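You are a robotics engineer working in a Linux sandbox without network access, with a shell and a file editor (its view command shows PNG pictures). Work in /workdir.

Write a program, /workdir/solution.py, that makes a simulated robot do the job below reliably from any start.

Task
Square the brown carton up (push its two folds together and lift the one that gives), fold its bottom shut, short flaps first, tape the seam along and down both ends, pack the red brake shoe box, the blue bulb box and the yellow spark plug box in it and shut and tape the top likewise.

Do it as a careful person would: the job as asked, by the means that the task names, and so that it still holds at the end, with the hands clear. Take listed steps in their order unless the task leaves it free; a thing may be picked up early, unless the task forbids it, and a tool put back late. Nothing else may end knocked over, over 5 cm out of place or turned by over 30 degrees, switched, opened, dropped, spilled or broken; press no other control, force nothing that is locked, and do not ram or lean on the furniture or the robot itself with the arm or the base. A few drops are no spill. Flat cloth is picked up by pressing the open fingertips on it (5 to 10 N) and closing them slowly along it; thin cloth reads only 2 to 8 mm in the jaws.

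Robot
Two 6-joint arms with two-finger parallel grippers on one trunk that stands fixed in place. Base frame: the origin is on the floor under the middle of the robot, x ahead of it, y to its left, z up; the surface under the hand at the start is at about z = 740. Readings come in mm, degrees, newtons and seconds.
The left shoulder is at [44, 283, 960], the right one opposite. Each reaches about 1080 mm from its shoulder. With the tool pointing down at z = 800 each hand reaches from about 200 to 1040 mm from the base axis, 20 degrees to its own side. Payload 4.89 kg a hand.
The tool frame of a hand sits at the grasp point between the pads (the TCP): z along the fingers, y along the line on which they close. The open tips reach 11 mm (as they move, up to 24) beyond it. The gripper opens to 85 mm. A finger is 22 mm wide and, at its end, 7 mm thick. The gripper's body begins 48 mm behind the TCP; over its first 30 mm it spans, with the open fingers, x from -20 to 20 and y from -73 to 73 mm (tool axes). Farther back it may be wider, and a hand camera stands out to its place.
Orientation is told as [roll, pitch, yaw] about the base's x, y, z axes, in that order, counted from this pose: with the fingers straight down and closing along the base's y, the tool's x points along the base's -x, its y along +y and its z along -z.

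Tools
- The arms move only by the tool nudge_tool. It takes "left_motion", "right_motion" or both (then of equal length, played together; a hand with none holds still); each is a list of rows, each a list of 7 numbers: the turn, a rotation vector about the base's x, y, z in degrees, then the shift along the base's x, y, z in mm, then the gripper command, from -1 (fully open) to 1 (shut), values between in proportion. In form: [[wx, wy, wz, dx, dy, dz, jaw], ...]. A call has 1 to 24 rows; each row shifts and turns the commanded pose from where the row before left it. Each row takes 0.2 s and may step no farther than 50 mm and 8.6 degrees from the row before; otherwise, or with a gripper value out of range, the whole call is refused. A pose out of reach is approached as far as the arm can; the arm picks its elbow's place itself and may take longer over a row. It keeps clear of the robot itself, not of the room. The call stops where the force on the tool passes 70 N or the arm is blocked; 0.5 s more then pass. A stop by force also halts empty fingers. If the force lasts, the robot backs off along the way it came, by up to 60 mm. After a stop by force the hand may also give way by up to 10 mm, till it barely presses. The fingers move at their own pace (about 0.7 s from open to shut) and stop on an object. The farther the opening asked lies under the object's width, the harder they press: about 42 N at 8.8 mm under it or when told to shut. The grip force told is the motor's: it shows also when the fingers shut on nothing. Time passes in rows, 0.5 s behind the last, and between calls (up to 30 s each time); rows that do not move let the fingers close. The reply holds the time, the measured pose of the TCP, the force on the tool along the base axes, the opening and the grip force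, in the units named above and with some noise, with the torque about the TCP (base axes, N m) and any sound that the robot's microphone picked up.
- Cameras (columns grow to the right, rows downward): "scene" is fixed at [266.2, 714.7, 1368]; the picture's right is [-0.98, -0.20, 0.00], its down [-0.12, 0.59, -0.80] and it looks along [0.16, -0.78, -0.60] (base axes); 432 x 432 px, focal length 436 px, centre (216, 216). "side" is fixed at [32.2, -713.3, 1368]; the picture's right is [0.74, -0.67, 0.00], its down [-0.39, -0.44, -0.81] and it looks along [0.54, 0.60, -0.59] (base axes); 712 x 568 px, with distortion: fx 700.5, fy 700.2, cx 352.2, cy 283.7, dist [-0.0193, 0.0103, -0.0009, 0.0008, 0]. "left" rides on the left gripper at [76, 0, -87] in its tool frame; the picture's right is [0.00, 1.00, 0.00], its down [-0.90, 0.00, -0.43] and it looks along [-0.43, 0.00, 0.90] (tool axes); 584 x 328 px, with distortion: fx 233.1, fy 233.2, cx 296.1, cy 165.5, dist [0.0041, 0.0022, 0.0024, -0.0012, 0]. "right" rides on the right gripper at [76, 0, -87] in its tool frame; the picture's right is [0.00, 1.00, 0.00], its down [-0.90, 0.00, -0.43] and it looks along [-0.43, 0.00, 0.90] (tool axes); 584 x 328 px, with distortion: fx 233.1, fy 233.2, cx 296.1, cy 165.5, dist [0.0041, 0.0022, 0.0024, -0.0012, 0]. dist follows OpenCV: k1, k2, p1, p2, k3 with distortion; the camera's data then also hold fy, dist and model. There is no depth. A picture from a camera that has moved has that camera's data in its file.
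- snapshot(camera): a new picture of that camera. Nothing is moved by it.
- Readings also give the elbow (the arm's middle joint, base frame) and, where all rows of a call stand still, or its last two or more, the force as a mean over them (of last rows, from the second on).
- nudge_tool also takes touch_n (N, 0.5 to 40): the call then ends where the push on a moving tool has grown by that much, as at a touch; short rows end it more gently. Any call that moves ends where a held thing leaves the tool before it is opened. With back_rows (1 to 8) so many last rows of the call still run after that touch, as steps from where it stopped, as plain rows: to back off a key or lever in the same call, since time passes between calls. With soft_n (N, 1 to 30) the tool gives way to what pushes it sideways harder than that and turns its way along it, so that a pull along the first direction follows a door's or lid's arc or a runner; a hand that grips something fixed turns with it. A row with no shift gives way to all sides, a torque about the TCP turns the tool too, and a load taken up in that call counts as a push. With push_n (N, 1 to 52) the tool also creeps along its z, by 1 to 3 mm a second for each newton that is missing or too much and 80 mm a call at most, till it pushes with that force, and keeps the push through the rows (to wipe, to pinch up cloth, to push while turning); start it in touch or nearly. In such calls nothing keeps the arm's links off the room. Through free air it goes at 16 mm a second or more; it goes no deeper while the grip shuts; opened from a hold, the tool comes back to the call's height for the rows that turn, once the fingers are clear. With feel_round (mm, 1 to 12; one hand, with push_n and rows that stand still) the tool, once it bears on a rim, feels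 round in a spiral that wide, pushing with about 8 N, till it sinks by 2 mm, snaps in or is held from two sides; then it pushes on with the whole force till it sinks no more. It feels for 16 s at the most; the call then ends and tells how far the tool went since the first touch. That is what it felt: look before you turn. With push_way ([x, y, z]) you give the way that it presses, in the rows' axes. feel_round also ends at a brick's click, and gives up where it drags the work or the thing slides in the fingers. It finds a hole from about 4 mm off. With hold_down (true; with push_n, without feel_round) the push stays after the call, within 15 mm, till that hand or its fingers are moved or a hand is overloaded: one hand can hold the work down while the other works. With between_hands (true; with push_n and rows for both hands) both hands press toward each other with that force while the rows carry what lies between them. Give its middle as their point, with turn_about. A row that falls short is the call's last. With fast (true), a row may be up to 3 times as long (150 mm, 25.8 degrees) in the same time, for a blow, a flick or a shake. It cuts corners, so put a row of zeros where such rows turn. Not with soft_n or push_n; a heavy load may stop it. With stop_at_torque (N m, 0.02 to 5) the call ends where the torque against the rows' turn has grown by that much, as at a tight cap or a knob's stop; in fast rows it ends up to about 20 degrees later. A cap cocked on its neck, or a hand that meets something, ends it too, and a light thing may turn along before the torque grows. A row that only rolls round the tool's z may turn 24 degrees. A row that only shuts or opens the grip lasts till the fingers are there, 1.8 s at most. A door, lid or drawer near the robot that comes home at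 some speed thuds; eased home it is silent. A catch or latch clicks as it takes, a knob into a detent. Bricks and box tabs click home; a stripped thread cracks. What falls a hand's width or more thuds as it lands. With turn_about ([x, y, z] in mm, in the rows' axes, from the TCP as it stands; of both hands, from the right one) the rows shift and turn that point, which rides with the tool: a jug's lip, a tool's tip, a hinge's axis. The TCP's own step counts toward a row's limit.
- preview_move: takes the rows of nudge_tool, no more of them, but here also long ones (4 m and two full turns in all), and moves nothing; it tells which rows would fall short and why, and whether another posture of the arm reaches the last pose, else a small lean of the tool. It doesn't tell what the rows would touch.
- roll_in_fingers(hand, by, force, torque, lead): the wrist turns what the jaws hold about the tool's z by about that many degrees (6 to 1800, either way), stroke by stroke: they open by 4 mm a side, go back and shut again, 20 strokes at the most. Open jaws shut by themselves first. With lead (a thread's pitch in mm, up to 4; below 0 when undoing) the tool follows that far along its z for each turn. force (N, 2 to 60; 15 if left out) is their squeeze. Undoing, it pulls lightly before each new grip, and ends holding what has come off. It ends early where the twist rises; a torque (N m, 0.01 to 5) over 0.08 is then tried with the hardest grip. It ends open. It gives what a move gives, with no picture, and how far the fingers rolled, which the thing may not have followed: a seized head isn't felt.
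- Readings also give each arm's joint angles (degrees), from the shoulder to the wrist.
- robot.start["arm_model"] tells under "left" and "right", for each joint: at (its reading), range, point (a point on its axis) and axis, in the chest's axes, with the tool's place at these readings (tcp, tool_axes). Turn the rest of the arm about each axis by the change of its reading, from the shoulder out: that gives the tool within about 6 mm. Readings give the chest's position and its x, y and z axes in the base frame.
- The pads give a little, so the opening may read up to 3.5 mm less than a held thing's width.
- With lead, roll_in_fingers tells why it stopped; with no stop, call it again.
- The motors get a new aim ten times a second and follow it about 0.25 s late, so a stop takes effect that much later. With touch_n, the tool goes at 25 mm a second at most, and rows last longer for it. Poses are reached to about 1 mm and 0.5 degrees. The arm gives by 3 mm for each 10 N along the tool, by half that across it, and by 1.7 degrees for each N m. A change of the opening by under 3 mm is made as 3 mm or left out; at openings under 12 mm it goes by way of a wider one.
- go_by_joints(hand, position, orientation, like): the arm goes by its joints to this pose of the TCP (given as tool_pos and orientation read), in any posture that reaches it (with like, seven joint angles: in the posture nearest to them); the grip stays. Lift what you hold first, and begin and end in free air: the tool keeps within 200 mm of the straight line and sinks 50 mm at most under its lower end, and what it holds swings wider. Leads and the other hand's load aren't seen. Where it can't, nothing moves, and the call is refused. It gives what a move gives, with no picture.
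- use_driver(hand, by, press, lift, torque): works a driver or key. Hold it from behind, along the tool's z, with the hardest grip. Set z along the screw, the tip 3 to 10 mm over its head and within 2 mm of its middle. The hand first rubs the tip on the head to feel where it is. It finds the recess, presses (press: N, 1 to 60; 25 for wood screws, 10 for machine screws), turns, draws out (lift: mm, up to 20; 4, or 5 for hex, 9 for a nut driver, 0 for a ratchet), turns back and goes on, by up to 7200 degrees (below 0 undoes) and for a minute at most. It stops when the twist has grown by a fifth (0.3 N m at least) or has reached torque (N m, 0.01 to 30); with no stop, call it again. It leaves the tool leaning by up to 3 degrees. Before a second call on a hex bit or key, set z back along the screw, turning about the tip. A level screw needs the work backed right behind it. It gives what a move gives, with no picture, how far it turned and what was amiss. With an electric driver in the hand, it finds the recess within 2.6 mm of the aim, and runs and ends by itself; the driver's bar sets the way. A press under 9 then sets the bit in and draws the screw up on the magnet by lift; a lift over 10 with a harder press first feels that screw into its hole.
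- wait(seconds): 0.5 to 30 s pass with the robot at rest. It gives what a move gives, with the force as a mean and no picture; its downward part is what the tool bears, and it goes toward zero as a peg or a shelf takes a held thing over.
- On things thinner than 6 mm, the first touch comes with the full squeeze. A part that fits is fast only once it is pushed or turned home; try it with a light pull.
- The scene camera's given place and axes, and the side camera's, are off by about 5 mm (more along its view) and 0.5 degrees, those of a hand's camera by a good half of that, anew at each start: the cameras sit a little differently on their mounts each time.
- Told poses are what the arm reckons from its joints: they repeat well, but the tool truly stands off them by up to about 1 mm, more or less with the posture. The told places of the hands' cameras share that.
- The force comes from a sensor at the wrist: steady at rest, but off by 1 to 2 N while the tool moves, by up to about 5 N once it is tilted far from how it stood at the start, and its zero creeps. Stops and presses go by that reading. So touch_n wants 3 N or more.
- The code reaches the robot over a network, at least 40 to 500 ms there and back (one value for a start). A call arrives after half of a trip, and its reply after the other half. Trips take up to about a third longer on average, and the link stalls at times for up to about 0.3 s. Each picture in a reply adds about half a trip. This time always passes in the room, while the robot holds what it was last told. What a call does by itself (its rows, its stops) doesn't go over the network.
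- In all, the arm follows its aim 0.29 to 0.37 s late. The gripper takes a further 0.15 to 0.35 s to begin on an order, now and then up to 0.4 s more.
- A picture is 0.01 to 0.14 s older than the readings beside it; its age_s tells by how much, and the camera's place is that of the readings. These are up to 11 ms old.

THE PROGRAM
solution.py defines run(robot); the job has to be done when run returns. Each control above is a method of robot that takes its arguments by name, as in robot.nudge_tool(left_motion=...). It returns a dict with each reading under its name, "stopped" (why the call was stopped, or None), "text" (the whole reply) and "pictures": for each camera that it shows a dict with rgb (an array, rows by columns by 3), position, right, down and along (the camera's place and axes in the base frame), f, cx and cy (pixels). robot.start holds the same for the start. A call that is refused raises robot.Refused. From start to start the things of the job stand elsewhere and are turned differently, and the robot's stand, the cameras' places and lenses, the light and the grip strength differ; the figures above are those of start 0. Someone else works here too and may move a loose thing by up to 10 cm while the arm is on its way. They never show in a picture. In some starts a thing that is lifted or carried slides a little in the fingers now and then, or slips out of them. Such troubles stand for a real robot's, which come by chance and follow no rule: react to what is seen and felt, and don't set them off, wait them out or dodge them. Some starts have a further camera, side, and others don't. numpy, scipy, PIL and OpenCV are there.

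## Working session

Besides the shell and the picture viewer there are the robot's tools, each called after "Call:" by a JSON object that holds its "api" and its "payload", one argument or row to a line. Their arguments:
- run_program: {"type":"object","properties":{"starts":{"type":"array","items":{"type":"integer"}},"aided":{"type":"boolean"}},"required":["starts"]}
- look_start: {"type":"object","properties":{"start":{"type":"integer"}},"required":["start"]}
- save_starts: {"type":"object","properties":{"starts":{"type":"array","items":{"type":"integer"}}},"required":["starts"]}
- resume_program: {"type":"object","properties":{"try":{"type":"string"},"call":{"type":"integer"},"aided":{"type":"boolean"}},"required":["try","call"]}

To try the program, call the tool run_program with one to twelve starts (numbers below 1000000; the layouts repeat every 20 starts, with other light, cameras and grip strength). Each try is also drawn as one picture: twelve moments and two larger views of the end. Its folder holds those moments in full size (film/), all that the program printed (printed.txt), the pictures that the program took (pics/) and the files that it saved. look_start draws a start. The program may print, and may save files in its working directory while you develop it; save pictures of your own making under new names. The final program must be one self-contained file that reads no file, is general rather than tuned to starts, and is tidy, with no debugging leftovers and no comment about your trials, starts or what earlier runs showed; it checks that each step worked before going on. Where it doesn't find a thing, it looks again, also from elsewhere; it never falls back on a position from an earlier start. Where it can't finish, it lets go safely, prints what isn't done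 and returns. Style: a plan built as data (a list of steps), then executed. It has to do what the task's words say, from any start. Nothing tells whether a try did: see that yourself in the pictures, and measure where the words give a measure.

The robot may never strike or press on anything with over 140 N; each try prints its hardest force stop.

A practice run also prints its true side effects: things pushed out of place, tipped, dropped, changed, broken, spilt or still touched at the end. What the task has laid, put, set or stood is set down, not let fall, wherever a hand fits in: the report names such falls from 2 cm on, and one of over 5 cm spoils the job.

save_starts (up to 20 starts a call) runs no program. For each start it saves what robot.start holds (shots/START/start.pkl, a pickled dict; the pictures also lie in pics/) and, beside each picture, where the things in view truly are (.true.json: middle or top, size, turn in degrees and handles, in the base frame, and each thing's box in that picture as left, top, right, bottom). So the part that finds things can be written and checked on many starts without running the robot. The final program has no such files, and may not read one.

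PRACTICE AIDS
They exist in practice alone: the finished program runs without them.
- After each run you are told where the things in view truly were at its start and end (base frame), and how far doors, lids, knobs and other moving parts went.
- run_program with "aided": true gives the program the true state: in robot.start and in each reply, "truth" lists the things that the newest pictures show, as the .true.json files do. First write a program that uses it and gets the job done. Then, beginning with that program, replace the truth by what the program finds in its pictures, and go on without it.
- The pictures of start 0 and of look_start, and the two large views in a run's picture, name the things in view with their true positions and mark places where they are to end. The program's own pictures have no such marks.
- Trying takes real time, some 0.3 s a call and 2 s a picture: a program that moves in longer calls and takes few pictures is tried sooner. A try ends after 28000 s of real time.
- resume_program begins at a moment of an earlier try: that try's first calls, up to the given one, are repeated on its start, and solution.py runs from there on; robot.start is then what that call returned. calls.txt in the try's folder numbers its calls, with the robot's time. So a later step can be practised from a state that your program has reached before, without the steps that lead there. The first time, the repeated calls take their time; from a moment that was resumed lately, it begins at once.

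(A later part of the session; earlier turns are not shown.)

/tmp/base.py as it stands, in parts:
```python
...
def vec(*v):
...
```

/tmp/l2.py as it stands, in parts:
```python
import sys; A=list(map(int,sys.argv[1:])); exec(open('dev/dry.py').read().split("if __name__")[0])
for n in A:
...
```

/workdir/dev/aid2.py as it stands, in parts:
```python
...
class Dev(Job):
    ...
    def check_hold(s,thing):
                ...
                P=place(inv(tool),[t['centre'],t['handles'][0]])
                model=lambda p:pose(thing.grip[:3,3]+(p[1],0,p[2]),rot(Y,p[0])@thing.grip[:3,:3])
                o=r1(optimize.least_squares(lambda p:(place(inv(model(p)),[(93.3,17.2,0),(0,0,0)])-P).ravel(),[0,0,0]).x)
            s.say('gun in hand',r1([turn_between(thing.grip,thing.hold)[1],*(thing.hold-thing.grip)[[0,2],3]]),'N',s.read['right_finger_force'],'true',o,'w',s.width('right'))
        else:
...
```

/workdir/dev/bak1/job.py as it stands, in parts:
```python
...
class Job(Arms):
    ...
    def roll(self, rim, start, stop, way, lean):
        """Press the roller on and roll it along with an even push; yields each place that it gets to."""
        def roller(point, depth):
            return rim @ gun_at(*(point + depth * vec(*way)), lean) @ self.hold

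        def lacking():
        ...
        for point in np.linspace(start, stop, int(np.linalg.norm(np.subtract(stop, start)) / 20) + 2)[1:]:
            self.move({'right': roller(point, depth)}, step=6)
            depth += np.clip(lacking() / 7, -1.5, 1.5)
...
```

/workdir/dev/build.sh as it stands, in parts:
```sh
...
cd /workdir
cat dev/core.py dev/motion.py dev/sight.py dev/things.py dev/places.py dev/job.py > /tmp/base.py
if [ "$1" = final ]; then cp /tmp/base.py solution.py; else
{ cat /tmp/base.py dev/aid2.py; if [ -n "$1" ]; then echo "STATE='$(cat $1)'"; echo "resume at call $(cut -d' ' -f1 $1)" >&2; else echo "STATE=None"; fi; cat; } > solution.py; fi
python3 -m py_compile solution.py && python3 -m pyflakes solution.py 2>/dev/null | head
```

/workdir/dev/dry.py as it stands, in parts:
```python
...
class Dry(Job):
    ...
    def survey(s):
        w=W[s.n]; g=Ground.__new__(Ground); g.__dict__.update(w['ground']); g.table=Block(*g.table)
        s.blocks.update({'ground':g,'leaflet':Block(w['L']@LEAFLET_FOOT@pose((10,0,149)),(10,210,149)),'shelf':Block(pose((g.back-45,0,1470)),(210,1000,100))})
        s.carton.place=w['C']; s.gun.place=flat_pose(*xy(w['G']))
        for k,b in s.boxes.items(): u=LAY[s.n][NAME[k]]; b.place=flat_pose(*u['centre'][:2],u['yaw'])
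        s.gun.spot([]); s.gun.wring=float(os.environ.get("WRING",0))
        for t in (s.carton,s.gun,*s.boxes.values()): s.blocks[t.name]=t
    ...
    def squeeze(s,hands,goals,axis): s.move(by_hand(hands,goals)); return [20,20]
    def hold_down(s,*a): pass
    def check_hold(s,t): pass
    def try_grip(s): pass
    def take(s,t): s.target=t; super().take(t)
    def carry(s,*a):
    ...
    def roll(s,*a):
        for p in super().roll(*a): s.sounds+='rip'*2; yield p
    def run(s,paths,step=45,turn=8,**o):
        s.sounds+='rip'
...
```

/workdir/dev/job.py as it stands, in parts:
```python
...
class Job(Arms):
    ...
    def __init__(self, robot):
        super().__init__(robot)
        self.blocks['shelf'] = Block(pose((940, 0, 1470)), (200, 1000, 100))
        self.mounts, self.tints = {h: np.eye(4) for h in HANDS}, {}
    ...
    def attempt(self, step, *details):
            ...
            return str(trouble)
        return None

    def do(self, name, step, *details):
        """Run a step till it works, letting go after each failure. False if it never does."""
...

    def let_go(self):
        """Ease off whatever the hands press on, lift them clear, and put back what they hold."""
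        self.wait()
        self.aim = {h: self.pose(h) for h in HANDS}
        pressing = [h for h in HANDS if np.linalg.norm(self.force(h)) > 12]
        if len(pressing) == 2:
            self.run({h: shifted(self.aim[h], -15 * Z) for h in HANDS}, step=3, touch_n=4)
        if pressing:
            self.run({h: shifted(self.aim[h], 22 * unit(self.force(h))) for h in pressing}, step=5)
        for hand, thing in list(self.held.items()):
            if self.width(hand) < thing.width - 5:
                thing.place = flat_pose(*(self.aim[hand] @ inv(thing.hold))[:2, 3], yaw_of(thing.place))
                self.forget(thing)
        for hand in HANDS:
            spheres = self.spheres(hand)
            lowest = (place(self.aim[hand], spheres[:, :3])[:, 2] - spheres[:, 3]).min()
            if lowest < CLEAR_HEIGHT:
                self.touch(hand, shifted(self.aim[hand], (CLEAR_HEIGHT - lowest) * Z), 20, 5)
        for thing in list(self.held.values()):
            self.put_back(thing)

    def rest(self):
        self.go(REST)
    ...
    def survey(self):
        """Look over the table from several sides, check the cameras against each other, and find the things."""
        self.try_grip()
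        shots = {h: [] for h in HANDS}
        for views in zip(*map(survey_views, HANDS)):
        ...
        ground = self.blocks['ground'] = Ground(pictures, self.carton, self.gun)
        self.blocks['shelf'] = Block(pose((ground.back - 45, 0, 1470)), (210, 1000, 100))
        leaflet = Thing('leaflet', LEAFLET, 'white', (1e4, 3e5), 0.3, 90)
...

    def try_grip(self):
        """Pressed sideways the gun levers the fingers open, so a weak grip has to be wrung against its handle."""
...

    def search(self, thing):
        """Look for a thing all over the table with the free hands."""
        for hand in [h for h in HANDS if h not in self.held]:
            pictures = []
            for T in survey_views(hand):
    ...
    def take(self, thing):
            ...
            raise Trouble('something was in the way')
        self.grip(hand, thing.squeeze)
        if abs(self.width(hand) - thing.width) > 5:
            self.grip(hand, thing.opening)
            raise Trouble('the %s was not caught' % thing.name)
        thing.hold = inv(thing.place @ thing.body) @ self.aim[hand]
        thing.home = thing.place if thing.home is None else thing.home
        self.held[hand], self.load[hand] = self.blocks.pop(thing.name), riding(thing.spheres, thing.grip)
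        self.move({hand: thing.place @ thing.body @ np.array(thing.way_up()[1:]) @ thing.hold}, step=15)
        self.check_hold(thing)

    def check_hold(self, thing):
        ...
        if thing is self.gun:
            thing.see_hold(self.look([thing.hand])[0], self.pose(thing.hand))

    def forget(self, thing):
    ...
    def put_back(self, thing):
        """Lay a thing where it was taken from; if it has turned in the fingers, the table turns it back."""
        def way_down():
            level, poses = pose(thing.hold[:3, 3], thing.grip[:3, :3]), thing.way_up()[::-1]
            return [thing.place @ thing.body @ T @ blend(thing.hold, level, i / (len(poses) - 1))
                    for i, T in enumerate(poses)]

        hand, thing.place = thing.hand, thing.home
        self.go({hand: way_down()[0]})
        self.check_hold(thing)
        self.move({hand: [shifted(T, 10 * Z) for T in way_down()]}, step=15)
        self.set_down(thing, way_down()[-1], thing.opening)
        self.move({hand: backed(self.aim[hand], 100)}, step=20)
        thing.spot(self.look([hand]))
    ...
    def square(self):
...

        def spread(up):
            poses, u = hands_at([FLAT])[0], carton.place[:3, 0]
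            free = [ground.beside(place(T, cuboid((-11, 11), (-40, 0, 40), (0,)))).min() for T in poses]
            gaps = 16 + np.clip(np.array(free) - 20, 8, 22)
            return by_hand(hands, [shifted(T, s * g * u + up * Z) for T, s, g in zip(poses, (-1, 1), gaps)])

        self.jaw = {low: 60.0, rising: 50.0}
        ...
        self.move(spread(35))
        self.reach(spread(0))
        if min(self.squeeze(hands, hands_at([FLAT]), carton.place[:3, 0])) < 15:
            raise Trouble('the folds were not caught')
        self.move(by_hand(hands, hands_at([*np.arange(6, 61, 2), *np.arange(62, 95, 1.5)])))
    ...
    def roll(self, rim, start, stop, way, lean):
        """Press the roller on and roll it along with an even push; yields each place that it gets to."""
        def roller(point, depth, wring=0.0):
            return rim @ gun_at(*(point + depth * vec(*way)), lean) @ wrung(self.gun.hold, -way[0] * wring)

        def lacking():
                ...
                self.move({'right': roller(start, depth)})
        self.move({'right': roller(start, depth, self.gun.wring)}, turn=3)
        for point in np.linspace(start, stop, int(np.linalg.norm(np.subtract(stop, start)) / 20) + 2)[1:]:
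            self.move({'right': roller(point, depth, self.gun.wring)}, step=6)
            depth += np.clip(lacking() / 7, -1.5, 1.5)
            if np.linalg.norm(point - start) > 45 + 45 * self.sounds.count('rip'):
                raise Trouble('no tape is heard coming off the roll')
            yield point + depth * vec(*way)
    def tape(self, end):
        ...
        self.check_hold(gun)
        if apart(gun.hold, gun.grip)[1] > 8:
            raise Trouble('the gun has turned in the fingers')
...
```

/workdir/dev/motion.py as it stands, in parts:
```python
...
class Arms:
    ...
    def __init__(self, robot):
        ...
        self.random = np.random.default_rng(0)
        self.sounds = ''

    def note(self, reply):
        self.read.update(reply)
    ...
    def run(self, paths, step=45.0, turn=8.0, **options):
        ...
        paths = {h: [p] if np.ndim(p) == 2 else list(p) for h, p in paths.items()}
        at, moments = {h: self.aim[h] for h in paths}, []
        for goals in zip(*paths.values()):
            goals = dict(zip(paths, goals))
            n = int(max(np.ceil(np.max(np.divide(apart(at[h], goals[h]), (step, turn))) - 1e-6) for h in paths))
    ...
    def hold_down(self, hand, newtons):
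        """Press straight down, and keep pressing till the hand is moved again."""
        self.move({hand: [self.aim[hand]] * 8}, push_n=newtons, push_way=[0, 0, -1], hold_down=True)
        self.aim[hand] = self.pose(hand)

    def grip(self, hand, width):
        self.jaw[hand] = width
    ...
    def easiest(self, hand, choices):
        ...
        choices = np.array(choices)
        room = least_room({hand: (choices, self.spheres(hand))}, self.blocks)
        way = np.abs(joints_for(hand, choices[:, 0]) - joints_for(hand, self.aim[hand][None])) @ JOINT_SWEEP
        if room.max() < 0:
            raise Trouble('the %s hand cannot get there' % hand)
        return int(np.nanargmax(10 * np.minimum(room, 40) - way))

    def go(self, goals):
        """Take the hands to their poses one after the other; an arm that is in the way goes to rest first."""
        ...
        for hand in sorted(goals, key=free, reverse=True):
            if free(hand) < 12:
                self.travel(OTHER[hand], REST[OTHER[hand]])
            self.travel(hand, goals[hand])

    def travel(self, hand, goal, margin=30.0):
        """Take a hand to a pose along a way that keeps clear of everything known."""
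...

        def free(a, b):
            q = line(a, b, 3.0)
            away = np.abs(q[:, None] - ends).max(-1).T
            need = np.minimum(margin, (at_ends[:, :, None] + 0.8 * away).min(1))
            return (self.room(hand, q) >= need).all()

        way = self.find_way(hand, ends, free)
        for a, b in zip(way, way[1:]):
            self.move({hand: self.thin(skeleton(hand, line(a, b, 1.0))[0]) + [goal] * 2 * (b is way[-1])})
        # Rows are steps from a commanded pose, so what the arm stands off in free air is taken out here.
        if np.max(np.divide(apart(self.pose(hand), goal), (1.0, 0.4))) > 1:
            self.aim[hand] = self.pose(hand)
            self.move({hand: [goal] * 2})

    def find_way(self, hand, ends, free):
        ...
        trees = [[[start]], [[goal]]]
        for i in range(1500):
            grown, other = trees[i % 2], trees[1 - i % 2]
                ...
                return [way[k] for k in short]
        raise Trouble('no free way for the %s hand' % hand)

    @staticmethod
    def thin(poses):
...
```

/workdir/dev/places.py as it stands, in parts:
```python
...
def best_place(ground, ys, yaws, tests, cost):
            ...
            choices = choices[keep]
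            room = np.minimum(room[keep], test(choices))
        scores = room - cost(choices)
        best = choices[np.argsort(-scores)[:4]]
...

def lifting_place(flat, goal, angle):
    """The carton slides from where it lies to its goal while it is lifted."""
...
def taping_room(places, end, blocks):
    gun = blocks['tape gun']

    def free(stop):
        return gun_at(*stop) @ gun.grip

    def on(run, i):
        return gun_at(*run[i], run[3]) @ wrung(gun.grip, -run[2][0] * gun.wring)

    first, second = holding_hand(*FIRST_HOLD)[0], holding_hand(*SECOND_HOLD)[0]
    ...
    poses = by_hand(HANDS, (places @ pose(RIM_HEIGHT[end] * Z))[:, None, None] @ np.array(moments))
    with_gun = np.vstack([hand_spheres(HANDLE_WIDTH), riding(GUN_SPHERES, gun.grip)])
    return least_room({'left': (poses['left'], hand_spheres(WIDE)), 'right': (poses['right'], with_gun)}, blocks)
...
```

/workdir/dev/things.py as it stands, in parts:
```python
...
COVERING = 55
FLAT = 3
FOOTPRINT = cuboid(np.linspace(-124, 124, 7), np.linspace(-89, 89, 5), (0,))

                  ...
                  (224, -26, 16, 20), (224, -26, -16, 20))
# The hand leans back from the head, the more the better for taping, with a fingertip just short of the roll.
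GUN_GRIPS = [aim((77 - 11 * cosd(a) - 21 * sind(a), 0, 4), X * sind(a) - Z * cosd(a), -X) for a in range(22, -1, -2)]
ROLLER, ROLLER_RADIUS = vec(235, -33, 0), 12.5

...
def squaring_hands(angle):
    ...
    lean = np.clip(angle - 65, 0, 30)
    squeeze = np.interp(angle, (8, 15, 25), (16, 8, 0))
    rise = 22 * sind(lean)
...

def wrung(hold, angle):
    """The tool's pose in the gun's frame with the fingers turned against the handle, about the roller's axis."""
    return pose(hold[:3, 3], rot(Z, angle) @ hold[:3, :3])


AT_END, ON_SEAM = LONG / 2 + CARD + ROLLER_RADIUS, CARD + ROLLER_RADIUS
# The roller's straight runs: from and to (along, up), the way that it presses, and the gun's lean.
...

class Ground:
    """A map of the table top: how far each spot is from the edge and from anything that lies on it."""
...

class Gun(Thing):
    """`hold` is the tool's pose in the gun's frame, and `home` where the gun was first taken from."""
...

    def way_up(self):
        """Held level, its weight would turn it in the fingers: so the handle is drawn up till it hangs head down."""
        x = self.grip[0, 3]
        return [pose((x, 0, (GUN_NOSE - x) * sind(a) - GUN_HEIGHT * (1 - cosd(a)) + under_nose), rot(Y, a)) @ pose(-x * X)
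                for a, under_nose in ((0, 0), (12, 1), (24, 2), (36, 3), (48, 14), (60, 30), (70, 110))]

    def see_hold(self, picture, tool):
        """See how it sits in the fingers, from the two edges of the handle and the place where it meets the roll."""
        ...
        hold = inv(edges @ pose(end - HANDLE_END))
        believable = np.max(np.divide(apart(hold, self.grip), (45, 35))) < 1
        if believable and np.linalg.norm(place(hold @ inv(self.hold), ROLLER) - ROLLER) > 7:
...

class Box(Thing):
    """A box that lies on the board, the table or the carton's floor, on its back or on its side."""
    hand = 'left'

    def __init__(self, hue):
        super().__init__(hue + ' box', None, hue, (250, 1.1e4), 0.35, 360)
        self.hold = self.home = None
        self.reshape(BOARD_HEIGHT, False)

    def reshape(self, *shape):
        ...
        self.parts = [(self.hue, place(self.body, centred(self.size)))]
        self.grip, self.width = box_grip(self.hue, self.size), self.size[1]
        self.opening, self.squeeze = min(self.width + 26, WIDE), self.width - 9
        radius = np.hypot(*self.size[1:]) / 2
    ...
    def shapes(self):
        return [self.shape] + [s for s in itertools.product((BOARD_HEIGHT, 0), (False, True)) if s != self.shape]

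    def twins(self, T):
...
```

View /tmp/m.png

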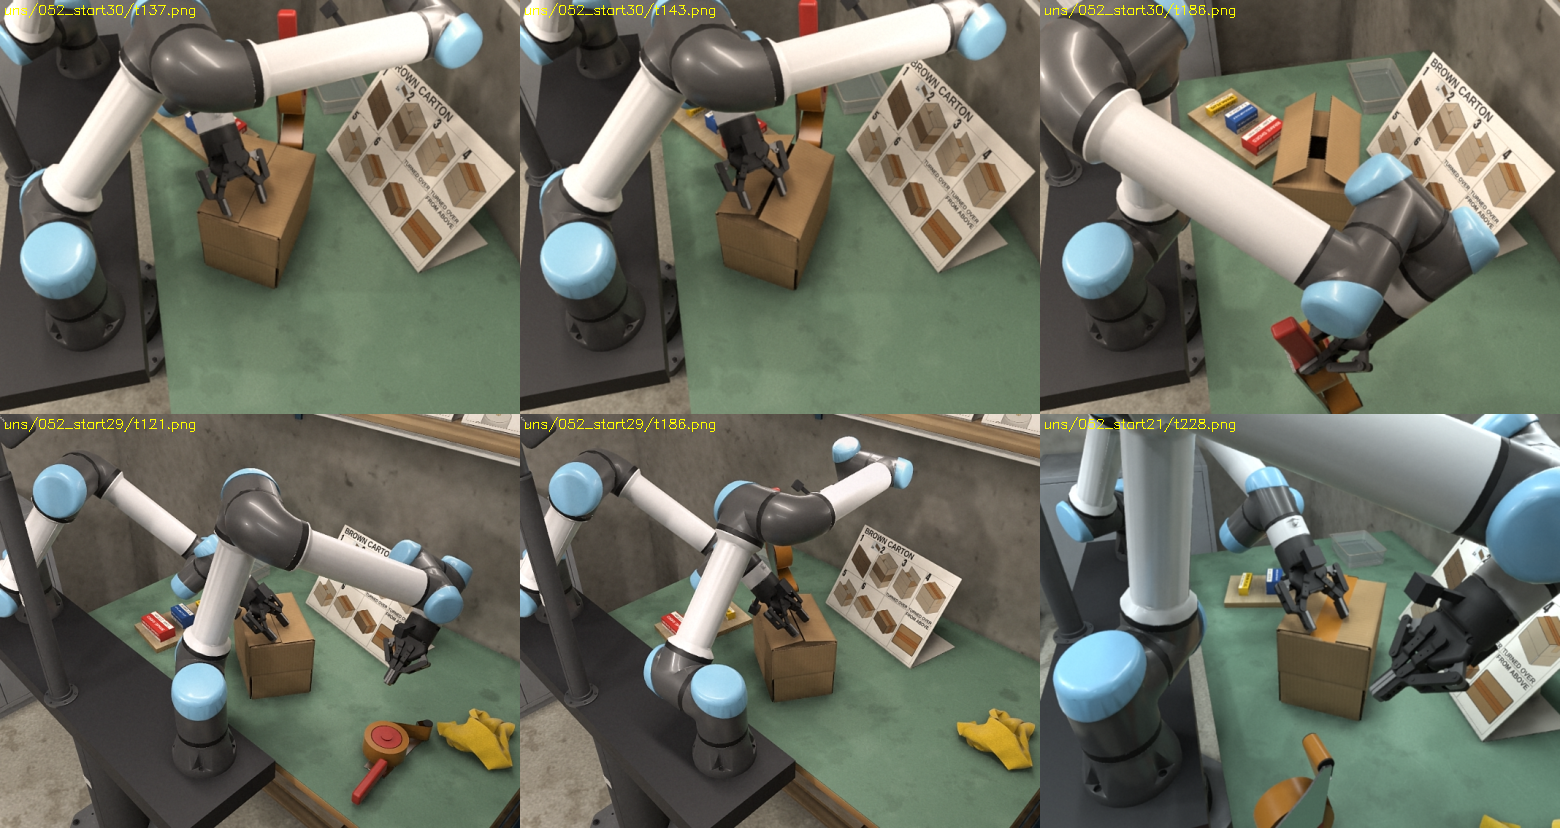

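```bash
cd /workdir; export OMP_NUM_THREADS=1; rm -rf /tmp/dev_bak3; cp -r dev /tmp/dev_bak3
cat > /tmp/ed.py <<'E'
exec(open('/tmp/sub.py').read())
T,J,P,M='dev/things.py','dev/job.py','dev/places.py','dev/motion.py'
sub(T,'''# The hand leans back from the head, the more the better for taping, with a fingertip just short of the roll.
GUN_GRIPS = [aim((77 - 11 * cosd(a) - 21 * sind(a), 0, 4), X * sind(a) - Z * cosd(a), -X) for a in range(22, -1, -2)]
''','''# The hand leans back from the head: so the pads lie slantwise on the handle, and the roller can be pressed on
# harder before the handle levers them open. Where the elbow does not allow that lean, there are lesser ones.
GUN_GRIPS = [aim((57, 0, 4), X * sind(a) - Z * cosd(a), -X) for a in range(30, -1, -2)]
GUN_HOLD = GUN_GRIPS[0]
''')
sub(T,'''def wrung(hold, angle):
    """The tool's pose in the gun's frame with the fingers turned against the handle, about the roller's axis."""
    return pose(hold[:3, 3], rot(Z, angle) @ hold[:3, :3])


''','')
s=open(T).read(); a=s.index('class Gun(Thing):'); b=s.index('    def see_hold(')
s=s[:a]+'''class Loose(Thing):
    """A thing to be picked up. `grip` is the tool's pose in the thing's frame to take it with, `hold` the one that it
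    is held with, and `home` where it was first taken from."""
    grip = hold = home = None

    def way_up(self):
        """The tool's poses from taking it to holding it; it may turn in the fingers up to the fourth."""
        taken = pose(self.hold[:3, 3], self.grip[:3, :3])
        return [self.place @ self.body @ T @ blend(taken, self.hold, min(i / 3, 1)) for i, T in enumerate(self.lifted)]


class Gun(Loose):
    hand, width, opening, squeeze, spheres = 'right', HANDLE_WIDTH, 45.0, SHUT, GUN_SPHERES
    # Held level, its weight would turn it in the fingers: so the handle is drawn up till it hangs head down.
    lifted = [pose((GUN_HOLD[0, 3], 0, (GUN_NOSE - GUN_HOLD[0, 3]) * sind(a) - GUN_HEIGHT * (1 - cosd(a)) + under_nose),
                   rot(Y, a)) @ pose(-GUN_HOLD[0, 3] * X)
              for a, under_nose in ((0, 0), (12, 0), (24, 0), (36, 0), (48, 14), (60, 30), (70, 110))]

    def __init__(self):
        super().__init__('tape gun', moved(pose(GUN_HEIGHT * Z), GUN), 'red', (1500, 6000), 0.4, 180)
        self.body, self.best_hold = pose(GUN_HEIGHT * Z), GUN_HOLD

    def spot(self, pictures, within=140, shapes=None):
        if not super().spot(pictures, within, shapes):
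            return False
        elbow = joints_for(self.hand, self.place @ self.body @ np.array(GUN_GRIPS))[:, 2]
        self.grip = GUN_GRIPS[np.argmin(np.maximum(np.nan_to_num(elbow, nan=180), JOINT_RANGE[2, 1] - 5))]
        return True

'''+s[b:]
open(T,'w').write(s)
sub(T,"apart(hold, self.grip), (45, 35)","apart(hold, GUN_HOLD), (45, 35)")
sub(T,'''class Box(Thing):
    """A box that lies on the board, the table or the carton's floor, on its back or on its side."""
    hand = 'left'
''','''class Box(Loose):
    """A box that lies on the board, the table or the carton's floor; on its back, unless it has fallen."""
    hand, lifted = 'left', [pose(up * Z) for up in range(0, 121, 30)]
''')
sub(T,'''        self.hold = self.home = None
        self.reshape(BOARD''','''        self.reshape(BOARD''')
sub(T,"self.grip, self.width = box_grip(self.hue, self.size), self.size[1]\n        self.opening, self.squeeze = min(self.width + 26, WIDE), self.width - 9",
      "self.grip = self.best_hold = box_grip(self.hue, self.size)\n        self.width, self.opening, self.squeeze = np.minimum(self.size[1] + vec(0, 26, -9), WIDE)")
sub(T,'''        return [self.shape] + [s for s in itertools.product((BOARD_HEIGHT, 0), (False, True)) if s != self.shape]
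''','''        sides = [False] if self.home is None else [False, True]
        return [self.shape] + [s for s in itertools.product((BOARD_HEIGHT, 0), sides) if s != self.shape]
''')
sub(T,'''    def way_up(self):
        return [pose(), pose(120 * Z)]

''','')

# places
sub(P,'''            room = np.minimum(room[keep], test(choices))
''','''            batches = np.array_split(choices, len(choices) // 60 + 1)
            room = np.minimum(room[keep], np.concatenate([test(batch) for batch in batches]))
''')
sub(P,'''    gun = blocks['tape gun']

    def free(stop):
        return gun_at(*stop) @ gun.grip

    def on(run, i):
        return gun_at(*run[i], run[3]) @ wrung(gun.grip, -run[2][0] * gun.wring)
''','''    def free(stop):
        return gun_at(*stop) @ GUN_HOLD

    def on(run, i):
        return free((*run[i], run[3]))
''')
sub(P,"riding(GUN_SPHERES, gun.grip)","riding(GUN_SPHERES, GUN_HOLD)")
sub(P,'''def lifting_place(''','''def beside_fold(T, ground):
    """Where the hand that is to squeeze a fold at the pose T comes down: clear of the fold and of other things."""
    spots = cuboid(np.arange(6, 23, 2), np.arange(-40, 41, 10), (0,))
    poses = T @ np.array([pose(spot + OVERLAP * X) for spot in spots])
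    room = ground.beside(place(poses, cuboid((-11, 11), (-38, -25, 25, 38), (0,)))).min(1) - 8
    return poses[np.argmax(np.minimum(room, spots[:, 0]) - np.abs(spots[:, 1]) / 20)]


def lifting_place(''')
sub(T,"squeeze = np.interp(angle, (8, 15, 25), (16, 8, 0))","squeeze = OVERLAP * np.interp(angle, (8, 15, 25), (1, 0.5, 0))")
sub(T,"FLAT = 3\n","# The flat carton's angle, and how far each hand is sent into its fold to squeeze it.\nFLAT, OVERLAP = 3, 16.0\n")

# job
sub(J,'''        def spread(up):
            poses, u = hands_at([FLAT])[0], carton.place[:3, 0]
            free = [ground.beside(place(T, cuboid((-11, 11), (-40, 0, 40), (0,)))).min() for T in poses]
            gaps = 16 + np.clip(np.array(free) - 20, 8, 22)
            return by_hand(hands, [shifted(T, s * g * u + up * Z) for T, s, g in zip(poses, (-1, 1), gaps)])
''','''        def spread(up):
            return by_hand(hands, [shifted(beside_fold(T, ground), up * Z) for T in hands_at([FLAT])[0]])
''')
sub(J,'''        self.reach(spread(0))
''','''        self.reach(spread(0))
        self.move(by_hand(hands, hands_at([FLAT]) @ pose((OVERLAP + 6) * X)), step=10)
''')
sub(J,"        self.try_grip()\n","")
s=open(J).read(); a=s.index('    def try_grip('); b=s.index('    def search('); open(J,'w').write(s[:a]+s[b:])
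sub(J,"Block(pose((ground.back - 45, 0, 1470)), (210, 1000, 100))","Block(pose((ground.back - 100, 0, 1475)), (200, 1000, 100))")
sub(J,"Block(pose((940, 0, 1470)), (200, 1000, 100))","Block(pose((890, 0, 1475)), (200, 1000, 100))")
s=open(J).read(); a=s.index('    def let_go('); b=s.index('    def rest(')
open(J,'w').write(s[:a]+'''    def let_go(self):
        """Ease off whatever the hands press on, lift them clear, and put back what they hold."""
        self.wait()
        self.aim = {h: self.pose(h) for h in HANDS}
        pressing = [h for h in HANDS if np.linalg.norm(self.force(h)) > 12 and h not in self.holding_down]
        if len(pressing) == 2:
            self.run({h: shifted(self.aim[h], -15 * Z) for h in HANDS}, step=3, touch_n=4)
        if pressing:
            self.run({h: shifted(self.aim[h], 22 * unit(self.force(h))) for h in pressing}, step=5)
        for hand in sorted(HANDS, key=lambda h: h not in self.held):
            thing = self.held.get(hand)
            if thing and self.width(hand) < thing.width - 5:
                thing.place = flat_pose(*(self.aim[hand] @ inv(thing.hold))[:2, 3], yaw_of(thing.place))
                self.forget(thing)
            self.lift(hand, max(CLEAR_HEIGHT, TABLE + self.carton.corners()[:, 2].max() + 20))
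            if hand in self.held:
                self.put_back(thing)

'''+s[b:])
sub(J,'''        for hand in [h for h in HANDS if h not in self.held]:
''','''        for hand in [h for h in HANDS if h not in [*self.held, *self.holding_down]]:
''')
sub(J,'''        self.grip(hand, thing.squeeze)
        if abs(''','''        # In a light grip it swings to the better hold by its own weight.
        self.grip(hand, thing.squeeze if apart(thing.grip, thing.best_hold)[1] < 1 else thing.width - 3)
        if abs(''')
sub(J,'''        thing.hold = inv(thing.place @ thing.body) @ self.aim[hand]
''','''        thing.hold = pose((inv(thing.place @ thing.body) @ self.aim[hand])[:3, 3], thing.best_hold[:3, :3])
''')
sub(J,'''riding(thing.spheres, thing.grip)
        self.move({hand: thing.place @ thing.body @ np.array(thing.way_up()[1:]) @ thing.hold}, step=15)
''','''riding(thing.spheres, thing.hold)
        self.move({hand: thing.way_up()[1:4]}, step=15)
        if self.jaw[hand] != thing.squeeze:
            self.grip(hand, thing.squeeze)
        self.move({hand: thing.way_up()[4:]}, step=15)
''')
sub(J,'''        def way_down():
            level, poses = pose(thing.hold[:3, 3], thing.grip[:3, :3]), thing.way_up()[::-1]
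            return [thing.place @ thing.body @ T @ blend(thing.hold, level, i / (len(poses) - 1))
                    for i, T in enumerate(poses)]

        hand, thing.place = thing.hand, thing.home
        self.go({hand: way_down()[0]})
        self.check_hold(thing)
        self.move({hand: [shifted(T, 10 * Z) for T in way_down()]}, step=15)
        self.set_down(thing, way_down()[-1], thing.opening)
''','''        hand, thing.place = thing.hand, thing.home
        self.go({hand: thing.way_up()[-1]})
        self.check_hold(thing)
        self.move({hand: [shifted(T, 10 * Z) for T in thing.way_up()[::-1]]}, step=15)
        self.set_down(thing, thing.way_up()[0], thing.opening)
''')
sub(J,'''        def roller(point, depth, wring=0.0):
            return rim @ gun_at(*(point + depth * vec(*way)), lean) @ wrung(self.gun.hold, -way[0] * wring)
''','''        def roller(point, depth):
            return rim @ gun_at(*(point + depth * vec(*way)), lean) @ self.gun.hold
''')
sub(J,"        self.move({'right': roller(start, depth, self.gun.wring)}, turn=3)\n","")
sub(J,"roller(point, depth, self.gun.wring)}","roller(point, depth)}")
sub(J,'''                raise Trouble('no tape is heard''','''                self.move({'right': roller(point, -14)}, step=6)
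                raise Trouble('no tape is heard''')
sub(J,"apart(gun.hold, gun.grip)[1] > 8","apart(gun.hold, GUN_HOLD)[1] > 8")

# motion
sub(M,"        self.sounds = ''\n\n    def note","        self.sounds, self.holding_down = '', set()\n\n    def note")
sub(M,"        at, moments = {h: self.aim[h] for h in paths}, []\n","        at, moments = {h: self.aim[h] for h in paths}, []\n        self.holding_down -= set(paths)\n")
sub(M,'''hold_down=True)
        self.aim[hand] = self.pose(hand)
''','''hold_down=True)
        self.aim[hand] = self.pose(hand)
        self.holding_down.add(hand)
''')
sub(M,'''        room = least_room({hand: (choices, self.spheres(hand))}, self.blocks)
''','''        room = least_room({hand: (choices, self.spheres(hand))}, self.blocks)
        if OTHER[hand] in self.holding_down:
            room = np.minimum(room, self.between_arms(hand, joints_for(hand, choices[:, 0])) - 12)
''')
sub(M,'''            if free(hand) < 12:
''','''            if free(hand) < 12 and OTHER[hand] not in self.holding_down:
''')
sub(M,'''    def go(self, goals):''','''    def lift(self, hand, height):
        """Lift a hand till all of it is above a height, or as far as its arm has room."""
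        spheres = self.spheres(hand)
        lacking = height - (place(self.aim[hand], spheres[:, :3])[:, 2] - spheres[:, 3]).min()
        poses = np.array([shifted(self.aim[hand], up * Z) for up in np.linspace(0, max(lacking, 0), 20)])
        q = joints_for(hand, poses)
        room = np.array([*clearances(hand, q, spheres, {'shelf': self.blocks['shelf']}).values(),
                         self.between_arms(hand, q)])
        free = np.cumprod((room >= np.minimum(room[:, :1] - 2, 10)).all(0)).sum()
        self.touch(hand, poses[free - 1], 20, 5)

    def go(self, goals):''')
sub(M,"def travel(self, hand, goal, margin=30.0):","def travel(self, hand, goal):")
sub(M,'''        def free(a, b):
            q = line(a, b, 3.0)
            away = np.abs(q[:, None] - ends).max(-1).T
            need = np.minimum(margin, (at_ends[:, :, None] + 0.8 * away).min(1))
            return (self.room(hand, q) >= need).all()

        way = self.find_way(hand, ends, free)
''','''        def free(a, b):
            q = line(a, b, 3.0)
            away = np.abs(q[:, None] - ends).max(-1).T
            need = np.minimum(margin, (at_ends[:, :, None] + margin / 38 * away).min(1))
            return (self.room(hand, q) >= need).all()

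        for margin in (30, 14, 6):
            way = self.find_way(hand, ends, free)
            if way:
                break
        else:
            raise Trouble('no free way for the %s hand' % hand)
''')
sub(M,"        raise Trouble('no free way for the %s hand' % hand)\n\n    @static","        return None\n\n    @static")
sub(M,"for i in range(1500):","for i in range(900):")
sub('dev/aid2.py',"""model=lambda p:pose(thing.grip[:3,3]+(p[1],0,p[2]),rot(Y,p[0])@thing.grip[:3,:3])""","""model=lambda p:pose(GUN_HOLD[:3,3]+(p[1],0,p[2]),rot(Y,p[0])@GUN_HOLD[:3,:3])""")
sub('dev/aid2.py',"r1([turn_between(thing.grip,thing.hold)[1],*(thing.hold-thing.grip)[[0,2],3]])","r1([turn_between(GUN_HOLD,thing.hold)[1],*(thing.hold-GUN_HOLD)[[0,2],3]]),'g0 %.0f'%(30-apart(thing.grip,GUN_HOLD)[1])")
sub('dev/dry.py',"s.gun.spot([]); s.gun.wring=float(os.environ.get(\"WRING\",0))","s.gun.spot([])")
sub('dev/dry.py',"'shelf':Block(pose((g.back-45,0,1470)),(210,1000,100))","'shelf':Block(pose((g.back-100,0,1475)),(200,1000,100))")
sub('dev/dry.py',"    def try_grip(s): pass\n","")
sub('dev/dry.py',"def hold_down(s,*a): pass","def hold_down(s,h,n): s.holding_down.add(h)")
sub('dev/dry.py',"        s.sounds+='rip'\n","        s.sounds+='rip'; s.holding_down-=set(paths)\n")
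E
python3 /tmp/ed.py && dev/build.sh final && cat /tmp/l2.py | head -30
```

```text
import sys; A=list(map(int,sys.argv[1:])); exec(open('dev/dry.py').read().split("if __name__")[0])
for n in A:
    j=Dry(n); j.survey(); g=j.blocks['ground']; goal,m=squaring_place(j.carton.place,g,j.clutter()); T=goal@pose((8,0,0),rot(Z,180*m)); o=[]
    for w in (0,17):
        j.gun.wring=w; c=closing_place(T,g,j.clutter()); o.append((xy(c),[round(t(c[None])[0]) for t in closing_tests(g,j.clutter())]))
    print(n,o,flush=True)
```

```bash
cd /workdir; export OMP_NUM_THREADS=1; cat > /tmp/l2.py <<'E'
import sys,resource; A=list(map(int,sys.argv[1:])); exec(open('dev/dry.py').read().split("if __name__")[0])
for n in A:
    j=Dry(n); j.survey(); g=j.blocks['ground']; t0=time.time(); goal,m=squaring_place(j.carton.place,g,j.clutter()); t1=time.time(); T=goal@pose((8,0,0),rot(Z,180*m)); o=[]
    for a in (22,30):
        GUN_HOLD=aim((57, 0, 4), X * sind(a) - Z * cosd(a), -X); c=closing_place(T,g,j.clutter()); o.append((xy(c),[round(t(c[None])[0]) for t in closing_tests(g,j.clutter())]))
    print(n,o,'%.0f %.0f s'%(t1-t0,(time.time()-t1)/2),resource.getrusage(0).ru_maxrss//1024,'MB',flush=True)
E
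python3 /tmp/l2.py 0 1 2 3 4 5 6 7 8 9 > /tmp/o1 & python3 /tmp/l2.py 10 11 12 13 14 15 16 17 18 19 > /tmp/o2; wait; cat /tmp/o1 /tmp/o2
```

```text
0 [((430, -194, -125), [45, 27, 27, 33, 82]), ((430, -194, -125), [45, 27, 27, 33, 82])] 6 17 s 176 MB
1 [((420, -262, -126), [45, 20, 27, 29, 68]), ((429, -281, -126), [45, 19, 27, 24, 63])] 5 12 s 177 MB
2 [((575, -108, -157), [20, 13, 11, 14, 69]), ((584, -93, -160), [11, 19, 8, 7, 67])] 6 48 s 177 MB
3 [((429, -245, -126), [45, 18, 27, 33, 79]), ((429, -245, -126), [45, 19, 27, 33, 79])] 5 12 s 177 MB
4 [((409, -254, -125), [45, 27, 27, 29, 77]), ((419, -252, -125), [45, 27, 27, 30, 78])] 4 11 s 177 MB
5 [((449, -181, -126), [41, 27, 27, 33, 84]), ((455, -184, -125), [45, 27, 27, 33, 87])] 5 14 s 177 MB
6 [((399, -232, -122), [45, 27, 27, 31, 77]), ((413, -248, -125), [45, 27, 27, 31, 79])] 5 13 s 177 MB
7 [((424, -76, -125), [45, 27, 27, 33, 67]), ((442, -76, -125), [45, 27, 27, 33, 66])] 7 18 s 177 MB
8 [((464, -268, -126), [45, 27, 27, 28, 62]), ((468, -262, -126), [45, 27, 27, 29, 64])] 5 14 s 177 MB
9 [((407, -256, -125), [45, 24, 27, 26, 76]), ((413, -266, -125), [45, 25, 27, 25, 68])] 4 10 s 177 MB
10 [((395, -230, -122), [45, 27, 27, 31, 76]), ((403, -244, -122), [45, 27, 27, 28, 77])] 5 11 s 176 MB
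11 [((428, -236, -126), [45, 18, 27, 33, 86]), ((428, -236, -126), [45, 19, 27, 33, 86])] 4 11 s 177 MB
12 [((463, -222, -126), [45, 27, 27, 33, 91]), ((468, -208, -126), [45, 27, 27, 33, 94])] 6 17 s 177 MB
13 [((395, -212, -119), [45, 27, 27, 31, 78]), ((394, -174, -118), [45, 27, 27, 33, 68])] 6 12 s 177 MB
14 [((455, -226, -126), [45, 27, 27, 33, 88]), ((464, -227, -126), [45, 27, 27, 33, 90])] 6 16 s 177 MB
15 [((459, -264, -122), [45, 22, 27, 23, 52]), ((463, -258, -122), [45, 22, 27, 24, 56])] 4 12 s 177 MB
16 [((441, -191, -126), [45, 27, 27, 33, 85]), ((433, -190, -125), [45, 27, 27, 33, 81])] 10 16 s 177 MB
17 [((387, -206, -119), [45, 27, 27, 33, 75]), ((394, -192, -118), [45, 27, 27, 33, 72])] 6 13 s 177 MB
18 [((440, -205, -126), [39, 27, 27, 33, 90]), ((450, -204, -126), [42, 27, 27, 33, 94])] 4 13 s 177 MB
19 [((455, -239, -126), [45, 27, 27, 33, 85]), ((464, -232, -126), [45, 26, 27, 33, 87])] 5 16 s 177 MB
```

```bash
cd /workdir; export OMP_NUM_THREADS=1; cat > /tmp/ed.py <<'E'
exec(open('/tmp/sub.py').read())
T='dev/things.py'
s=open(T).read(); a=s.index('    def see_hold('); b=s.index('class Box(')
s=s[:a].rstrip()+'\n\n\n'+s[b:]
s=s.replace('''class Ground:''','''def seen_hold(picture, tool):
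    """How the gun sits in the fingers, from the two edges of the handle and the place where it meets the roll."""
    rows, middle = np.arange(30, 205), int(picture.K[0, 2])
    slope = np.abs(ndimage.gaussian_filter(picture.rgb @ vec(1, -1, 0), (1, 1.2), order=(0, 1))) + 1e-3

    def edge(side):
        rough = 20 + np.argmax(picture.hues['red'][rows, middle + 20 * side::side] < 0.5, 1)
        rough = np.clip(np.polyval(stats.siegelslopes(rough, rows), rows), 20, 200).round().astype(int)
        near = rough[:, None] + np.arange(-4, 5)
        return stats.siegelslopes(np.average(near, 1, slope[rows[:, None], middle + side * near] ** 4), rows)

    def on_ray(row, depth):
        return place(inv(tool), picture.on_ray((middle, row), depth)) * (1, 0, 1)

    widths = np.add(edge(-1), edge(1))
    a, b = (on_ray(row, picture.K[0, 0] * EDGES_APART / np.polyval(widths, row)) for row in (50, 170))
    edges = aim(a, cross(b - a, Y), b - a) @ pose(-EDGES_HEIGHT * Z)
    blueness = np.percentile(picture.blueness[210:, middle - 12:middle + 13], 20, axis=1)
    drop = -ndimage.gaussian_filter1d(blueness, 1.5, order=1)
    first = np.argmax(drop > 0.55 * drop.max())
    near, far = place(inv(edges), on_ray(210.5 + first + np.argmax(drop[first:first + 5]), vec(0, 100)))
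    end = near + (far - near) * (HANDLE_END[2] - near[2]) / (far - near)[2]
    return inv(edges @ pose(end - HANDLE_END))


class Ground:''')
open(T,'w').write(s)
sub('dev/job.py','''            thing.see_hold(self.look([thing.hand])[0], self.pose(thing.hand))
''','''            hold = seen_hold(self.look([thing.hand])[0], self.pose(thing.hand))
            error = place(hold @ inv(thing.hold), ROLLER) - ROLLER
            if np.max(np.divide(apart(hold, GUN_HOLD), (45, 35))) < 1 and np.linalg.norm(error / (12, 1, 6)) > 1:
                thing.hold = hold
''')
E
python3 /tmp/ed.py; dev/build.sh final; cat > dev/t_hold.py <<'E'
import glob,json,sys
exec(open('dev/ld.py').read())
np.set_printoptions(precision=1,suppress=True,linewidth=200)
def data(pat):
  for d in sorted(sum([glob.glob(p) for p in pat],[])):
    for f in sorted(glob.glob(d+'/c*r.json')):
        j=json.load(open(f)); r=j['read']
        if not 18<r['right_grip_width']<23: continue
        t=[t for t in j['truth'] or [] if t['name']=='red tape gun']
        if not t: continue
        t=t[0]; tool=pose(r['right_tool_pos'],Rotation.from_euler('xyz',r['right_orientation'],degrees=True).as_matrix()@DOWN)
        Q=place(inv(tool),[t['centre'],t['handles'][0]]); g=GUN_HOLD
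        model=lambda p:pose(g[:3,3]+(p[1],0,p[2]),rot(Y,p[0])@g[:3,:3])
        x=optimize.least_squares(lambda p:(place(inv(model(p)),[(93.3,17.2,0),(0,0,0)])-Q).ravel(),[0,0,0]).x
        yield f[5:-5],P(f[:-5]),tool,model(x),x
if __name__=='__main__':
    E=[]
    for f,p,tool,true,x in data(sys.argv[1:]):
        h=seen_hold(p,tool); e=(place(true@inv(h),ROLLER)-ROLLER)[[0,2]]; E.append(e)
        print(f,'g%.0f'%(30-x[0]),x[1:],e,'<<<' if abs(e[0])>9 or abs(e[1])>6 else '')
    print(np.mean(E,0),np.std(E,0))
E
python3 dev/t_hold.py 'runs/049*' 'runs/050*' 'runs/052*' > /tmp/o1; grep "<<<" /tmp/o1; tail -1 /tmp/o1; wc -l /tmp/o1;  grep start28 /tmp/o1
```

```text
049_start36/c109r g45 [-7.4 -4.1] [-249.  173.] <<<
049_start36/c113r g46 [-10.9  -3. ] [-278.5  172.2] <<<
050_start23/c105r g13 [ 2.9 -1.5] [ 2.  -6.2] <<<
050_start23/c415r g13 [ 0.2 -0.6] [-7.1 13.9] <<<
050_start23/c420r g14 [ 0.2 -0.4] [ 2.6 -8.1] <<<
050_start31/c119r g9 [2.8 0.2] [ 1.4 -6.5] <<<
050_start31/c181r g16 [-3.5 -0.2] [ 4.2 -8.1] <<<
050_start31/c367r g8 [ 3.8 -0.8] [ 0.8 -6.1] <<<
050_start31/c427r g7 [ 3.4 -0.9] [ 5.3 -8.6] <<<
050_start36/c108r g13 [1.7 5.4] [  2.9 -10. ] <<<
050_start36/c136r g15 [0.1 5.2] [ 4.7 -8.6] <<<
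050_start36/c166r g12 [0.9 4. ] [ 2.1 -6.1] <<<
050_start36/c172r g12 [1.1 4.7] [-4.5  6. ] <<<
050_start36/c237r g13 [-5.3  3.7] [ 3.8 -8.7] <<<
050_start36/c264r g20 [ 0.3 -0.9] [ 7.5 -6.3] <<<
050_start57/c409r g8 [2.1 0.1] [-12.4  28.9] <<<
052_start21/c181r g21 [-5.9  4.2] [-19.   30.6] <<<
052_start21/c199r g21 [-5.4  4.9] [ 6.4 -6.8] <<<
052_start27/c389r g22 [-0.8 -0.2] [ 6.  -7.9] <<<
052_start28/c119r g23 [-2.4 -0.4] [ 6.8 -6.8] <<<
052_start28/c372r g23 [-2.  0.] [ 7.7 -7.8] <<<
052_start28/c534r g23 [-4.  -0.6] [11.4 -8.2] <<<
052_start28/c568r g23 [-1.9  0.4] [10.3 -9.7] <<<
052_start28/c629r g24 [-5.  -0.1] [ 7.1 -7.9] <<<
052_start29/c164r g21 [-0.4  0.5] [ 3.6 -6.6] <<<
052_start36/c109r g11 [2.1 5.2] [ 4.1 -7.8] <<<
052_start36/c167r g11 [-24.    2.7] [ 2.  -8.2] <<<
[-4.2  1.6] [34.4 23.2]
119 /tmp/o1
052_start28/c119r g23 [-2.4 -0.4] [ 6.8 -6.8] <<<
052_start28/c122r g24 [-2.4 -0.3] [-0.5 -1.1] 
052_start28/c135r g24 [-6.2 -1.6] [-1.1 -1.3] 
052_start28/c163r g23 [-6.3 -1.2] [ 1.8 -5.4] 
052_start28/c175r g25 [-5.5 -0.8] [ 3.6 -3.4] 
052_start28/c179r g25 [-6.  -1.4] [ 5.  -3.6] 
052_start28/c372r g23 [-2.  0.] [ 7.7 -7.8] <<<
052_start28/c376r g23 [-2.3  0. ] [ 0.8 -3.9] 
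052_start28/c389r g26 [-6.1 -1.9] [ 1.3 -3.3] 
052_start28/c420r g26 [-5.9 -1.4] [ 5.  -4.9] 
052_start28/c430r g25 [-5.4 -1.8] [ 0.9 -3.1] 
052_start28/c434r g26 [-5.4 -1. ] [ 6.5 -3.4] 
052_start28/c467r g24 [-1.2  0.5] [ 7.1 -5.2] 
052_start28/c471r g23 [-1.7  0.3] [ 0.9 -4.2] 
052_start28/c484r g25 [-5.  -0.4] [ 1.  -3.7] 
052_start28/c515r g25 [-5.  -1.2] [ 2.8 -3.3] 
052_start28/c534r g23 [-4.  -0.6] [11.4 -8.2] <<<
052_start28/c568r g23 [-1.9  0.4] [10.3 -9.7] <<<
052_start28/c573r g23 [-2.4 -0. ] [-0.5 -2. ] 
052_start28/c585r g24 [-5.3 -0.6] [ 1.3 -3.2] 
052_start28/c613r g24 [-5.2 -0.6] [ 5.6 -5.7] 
052_start28/c625r g24 [-4.4 -0.8] [ 4.9 -5.8] 
052_start28/c629r g24 [-5.  -0.1] [ 7.1 -7.9] <<<
```

```bash
cd /workdir; export OMP_NUM_THREADS=1; cat > /tmp/a.py <<'E'
exec(open('dev/t_hold.py').read().split("if __name__")[0])
ims=[]
want=['052_start28/c119r','052_start28/c122r','052_start28/c135r','052_start28/c420r','052_start28/c534r','052_start21/c181r','052_start27/c389r','052_start29/c164r','050_start23/c415r','050_start57/c409r','050_start36/c108r','052_start30/c127r']
for f,p,tool,true,x in data(['runs/050*','runs/052*']):
    if f not in want: continue
    G=tool@inv(true); k=3
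    im=draw(p,moved(G,[('r',drum(235,-33,12.5,(-25,25)))]),k=k)
    im=im[130*k:328*k,270*k:440*k].copy(); cv2.putText(im,f[4:]+' g%.0f'%(30-x[0]),(5,15),0,.5,(255,255,0)); ims.append(cv2.resize(im,None,fx=.75,fy=.75))
show(ims,4)
E
python3 /tmp/a.py
```

```text
(no output)
```

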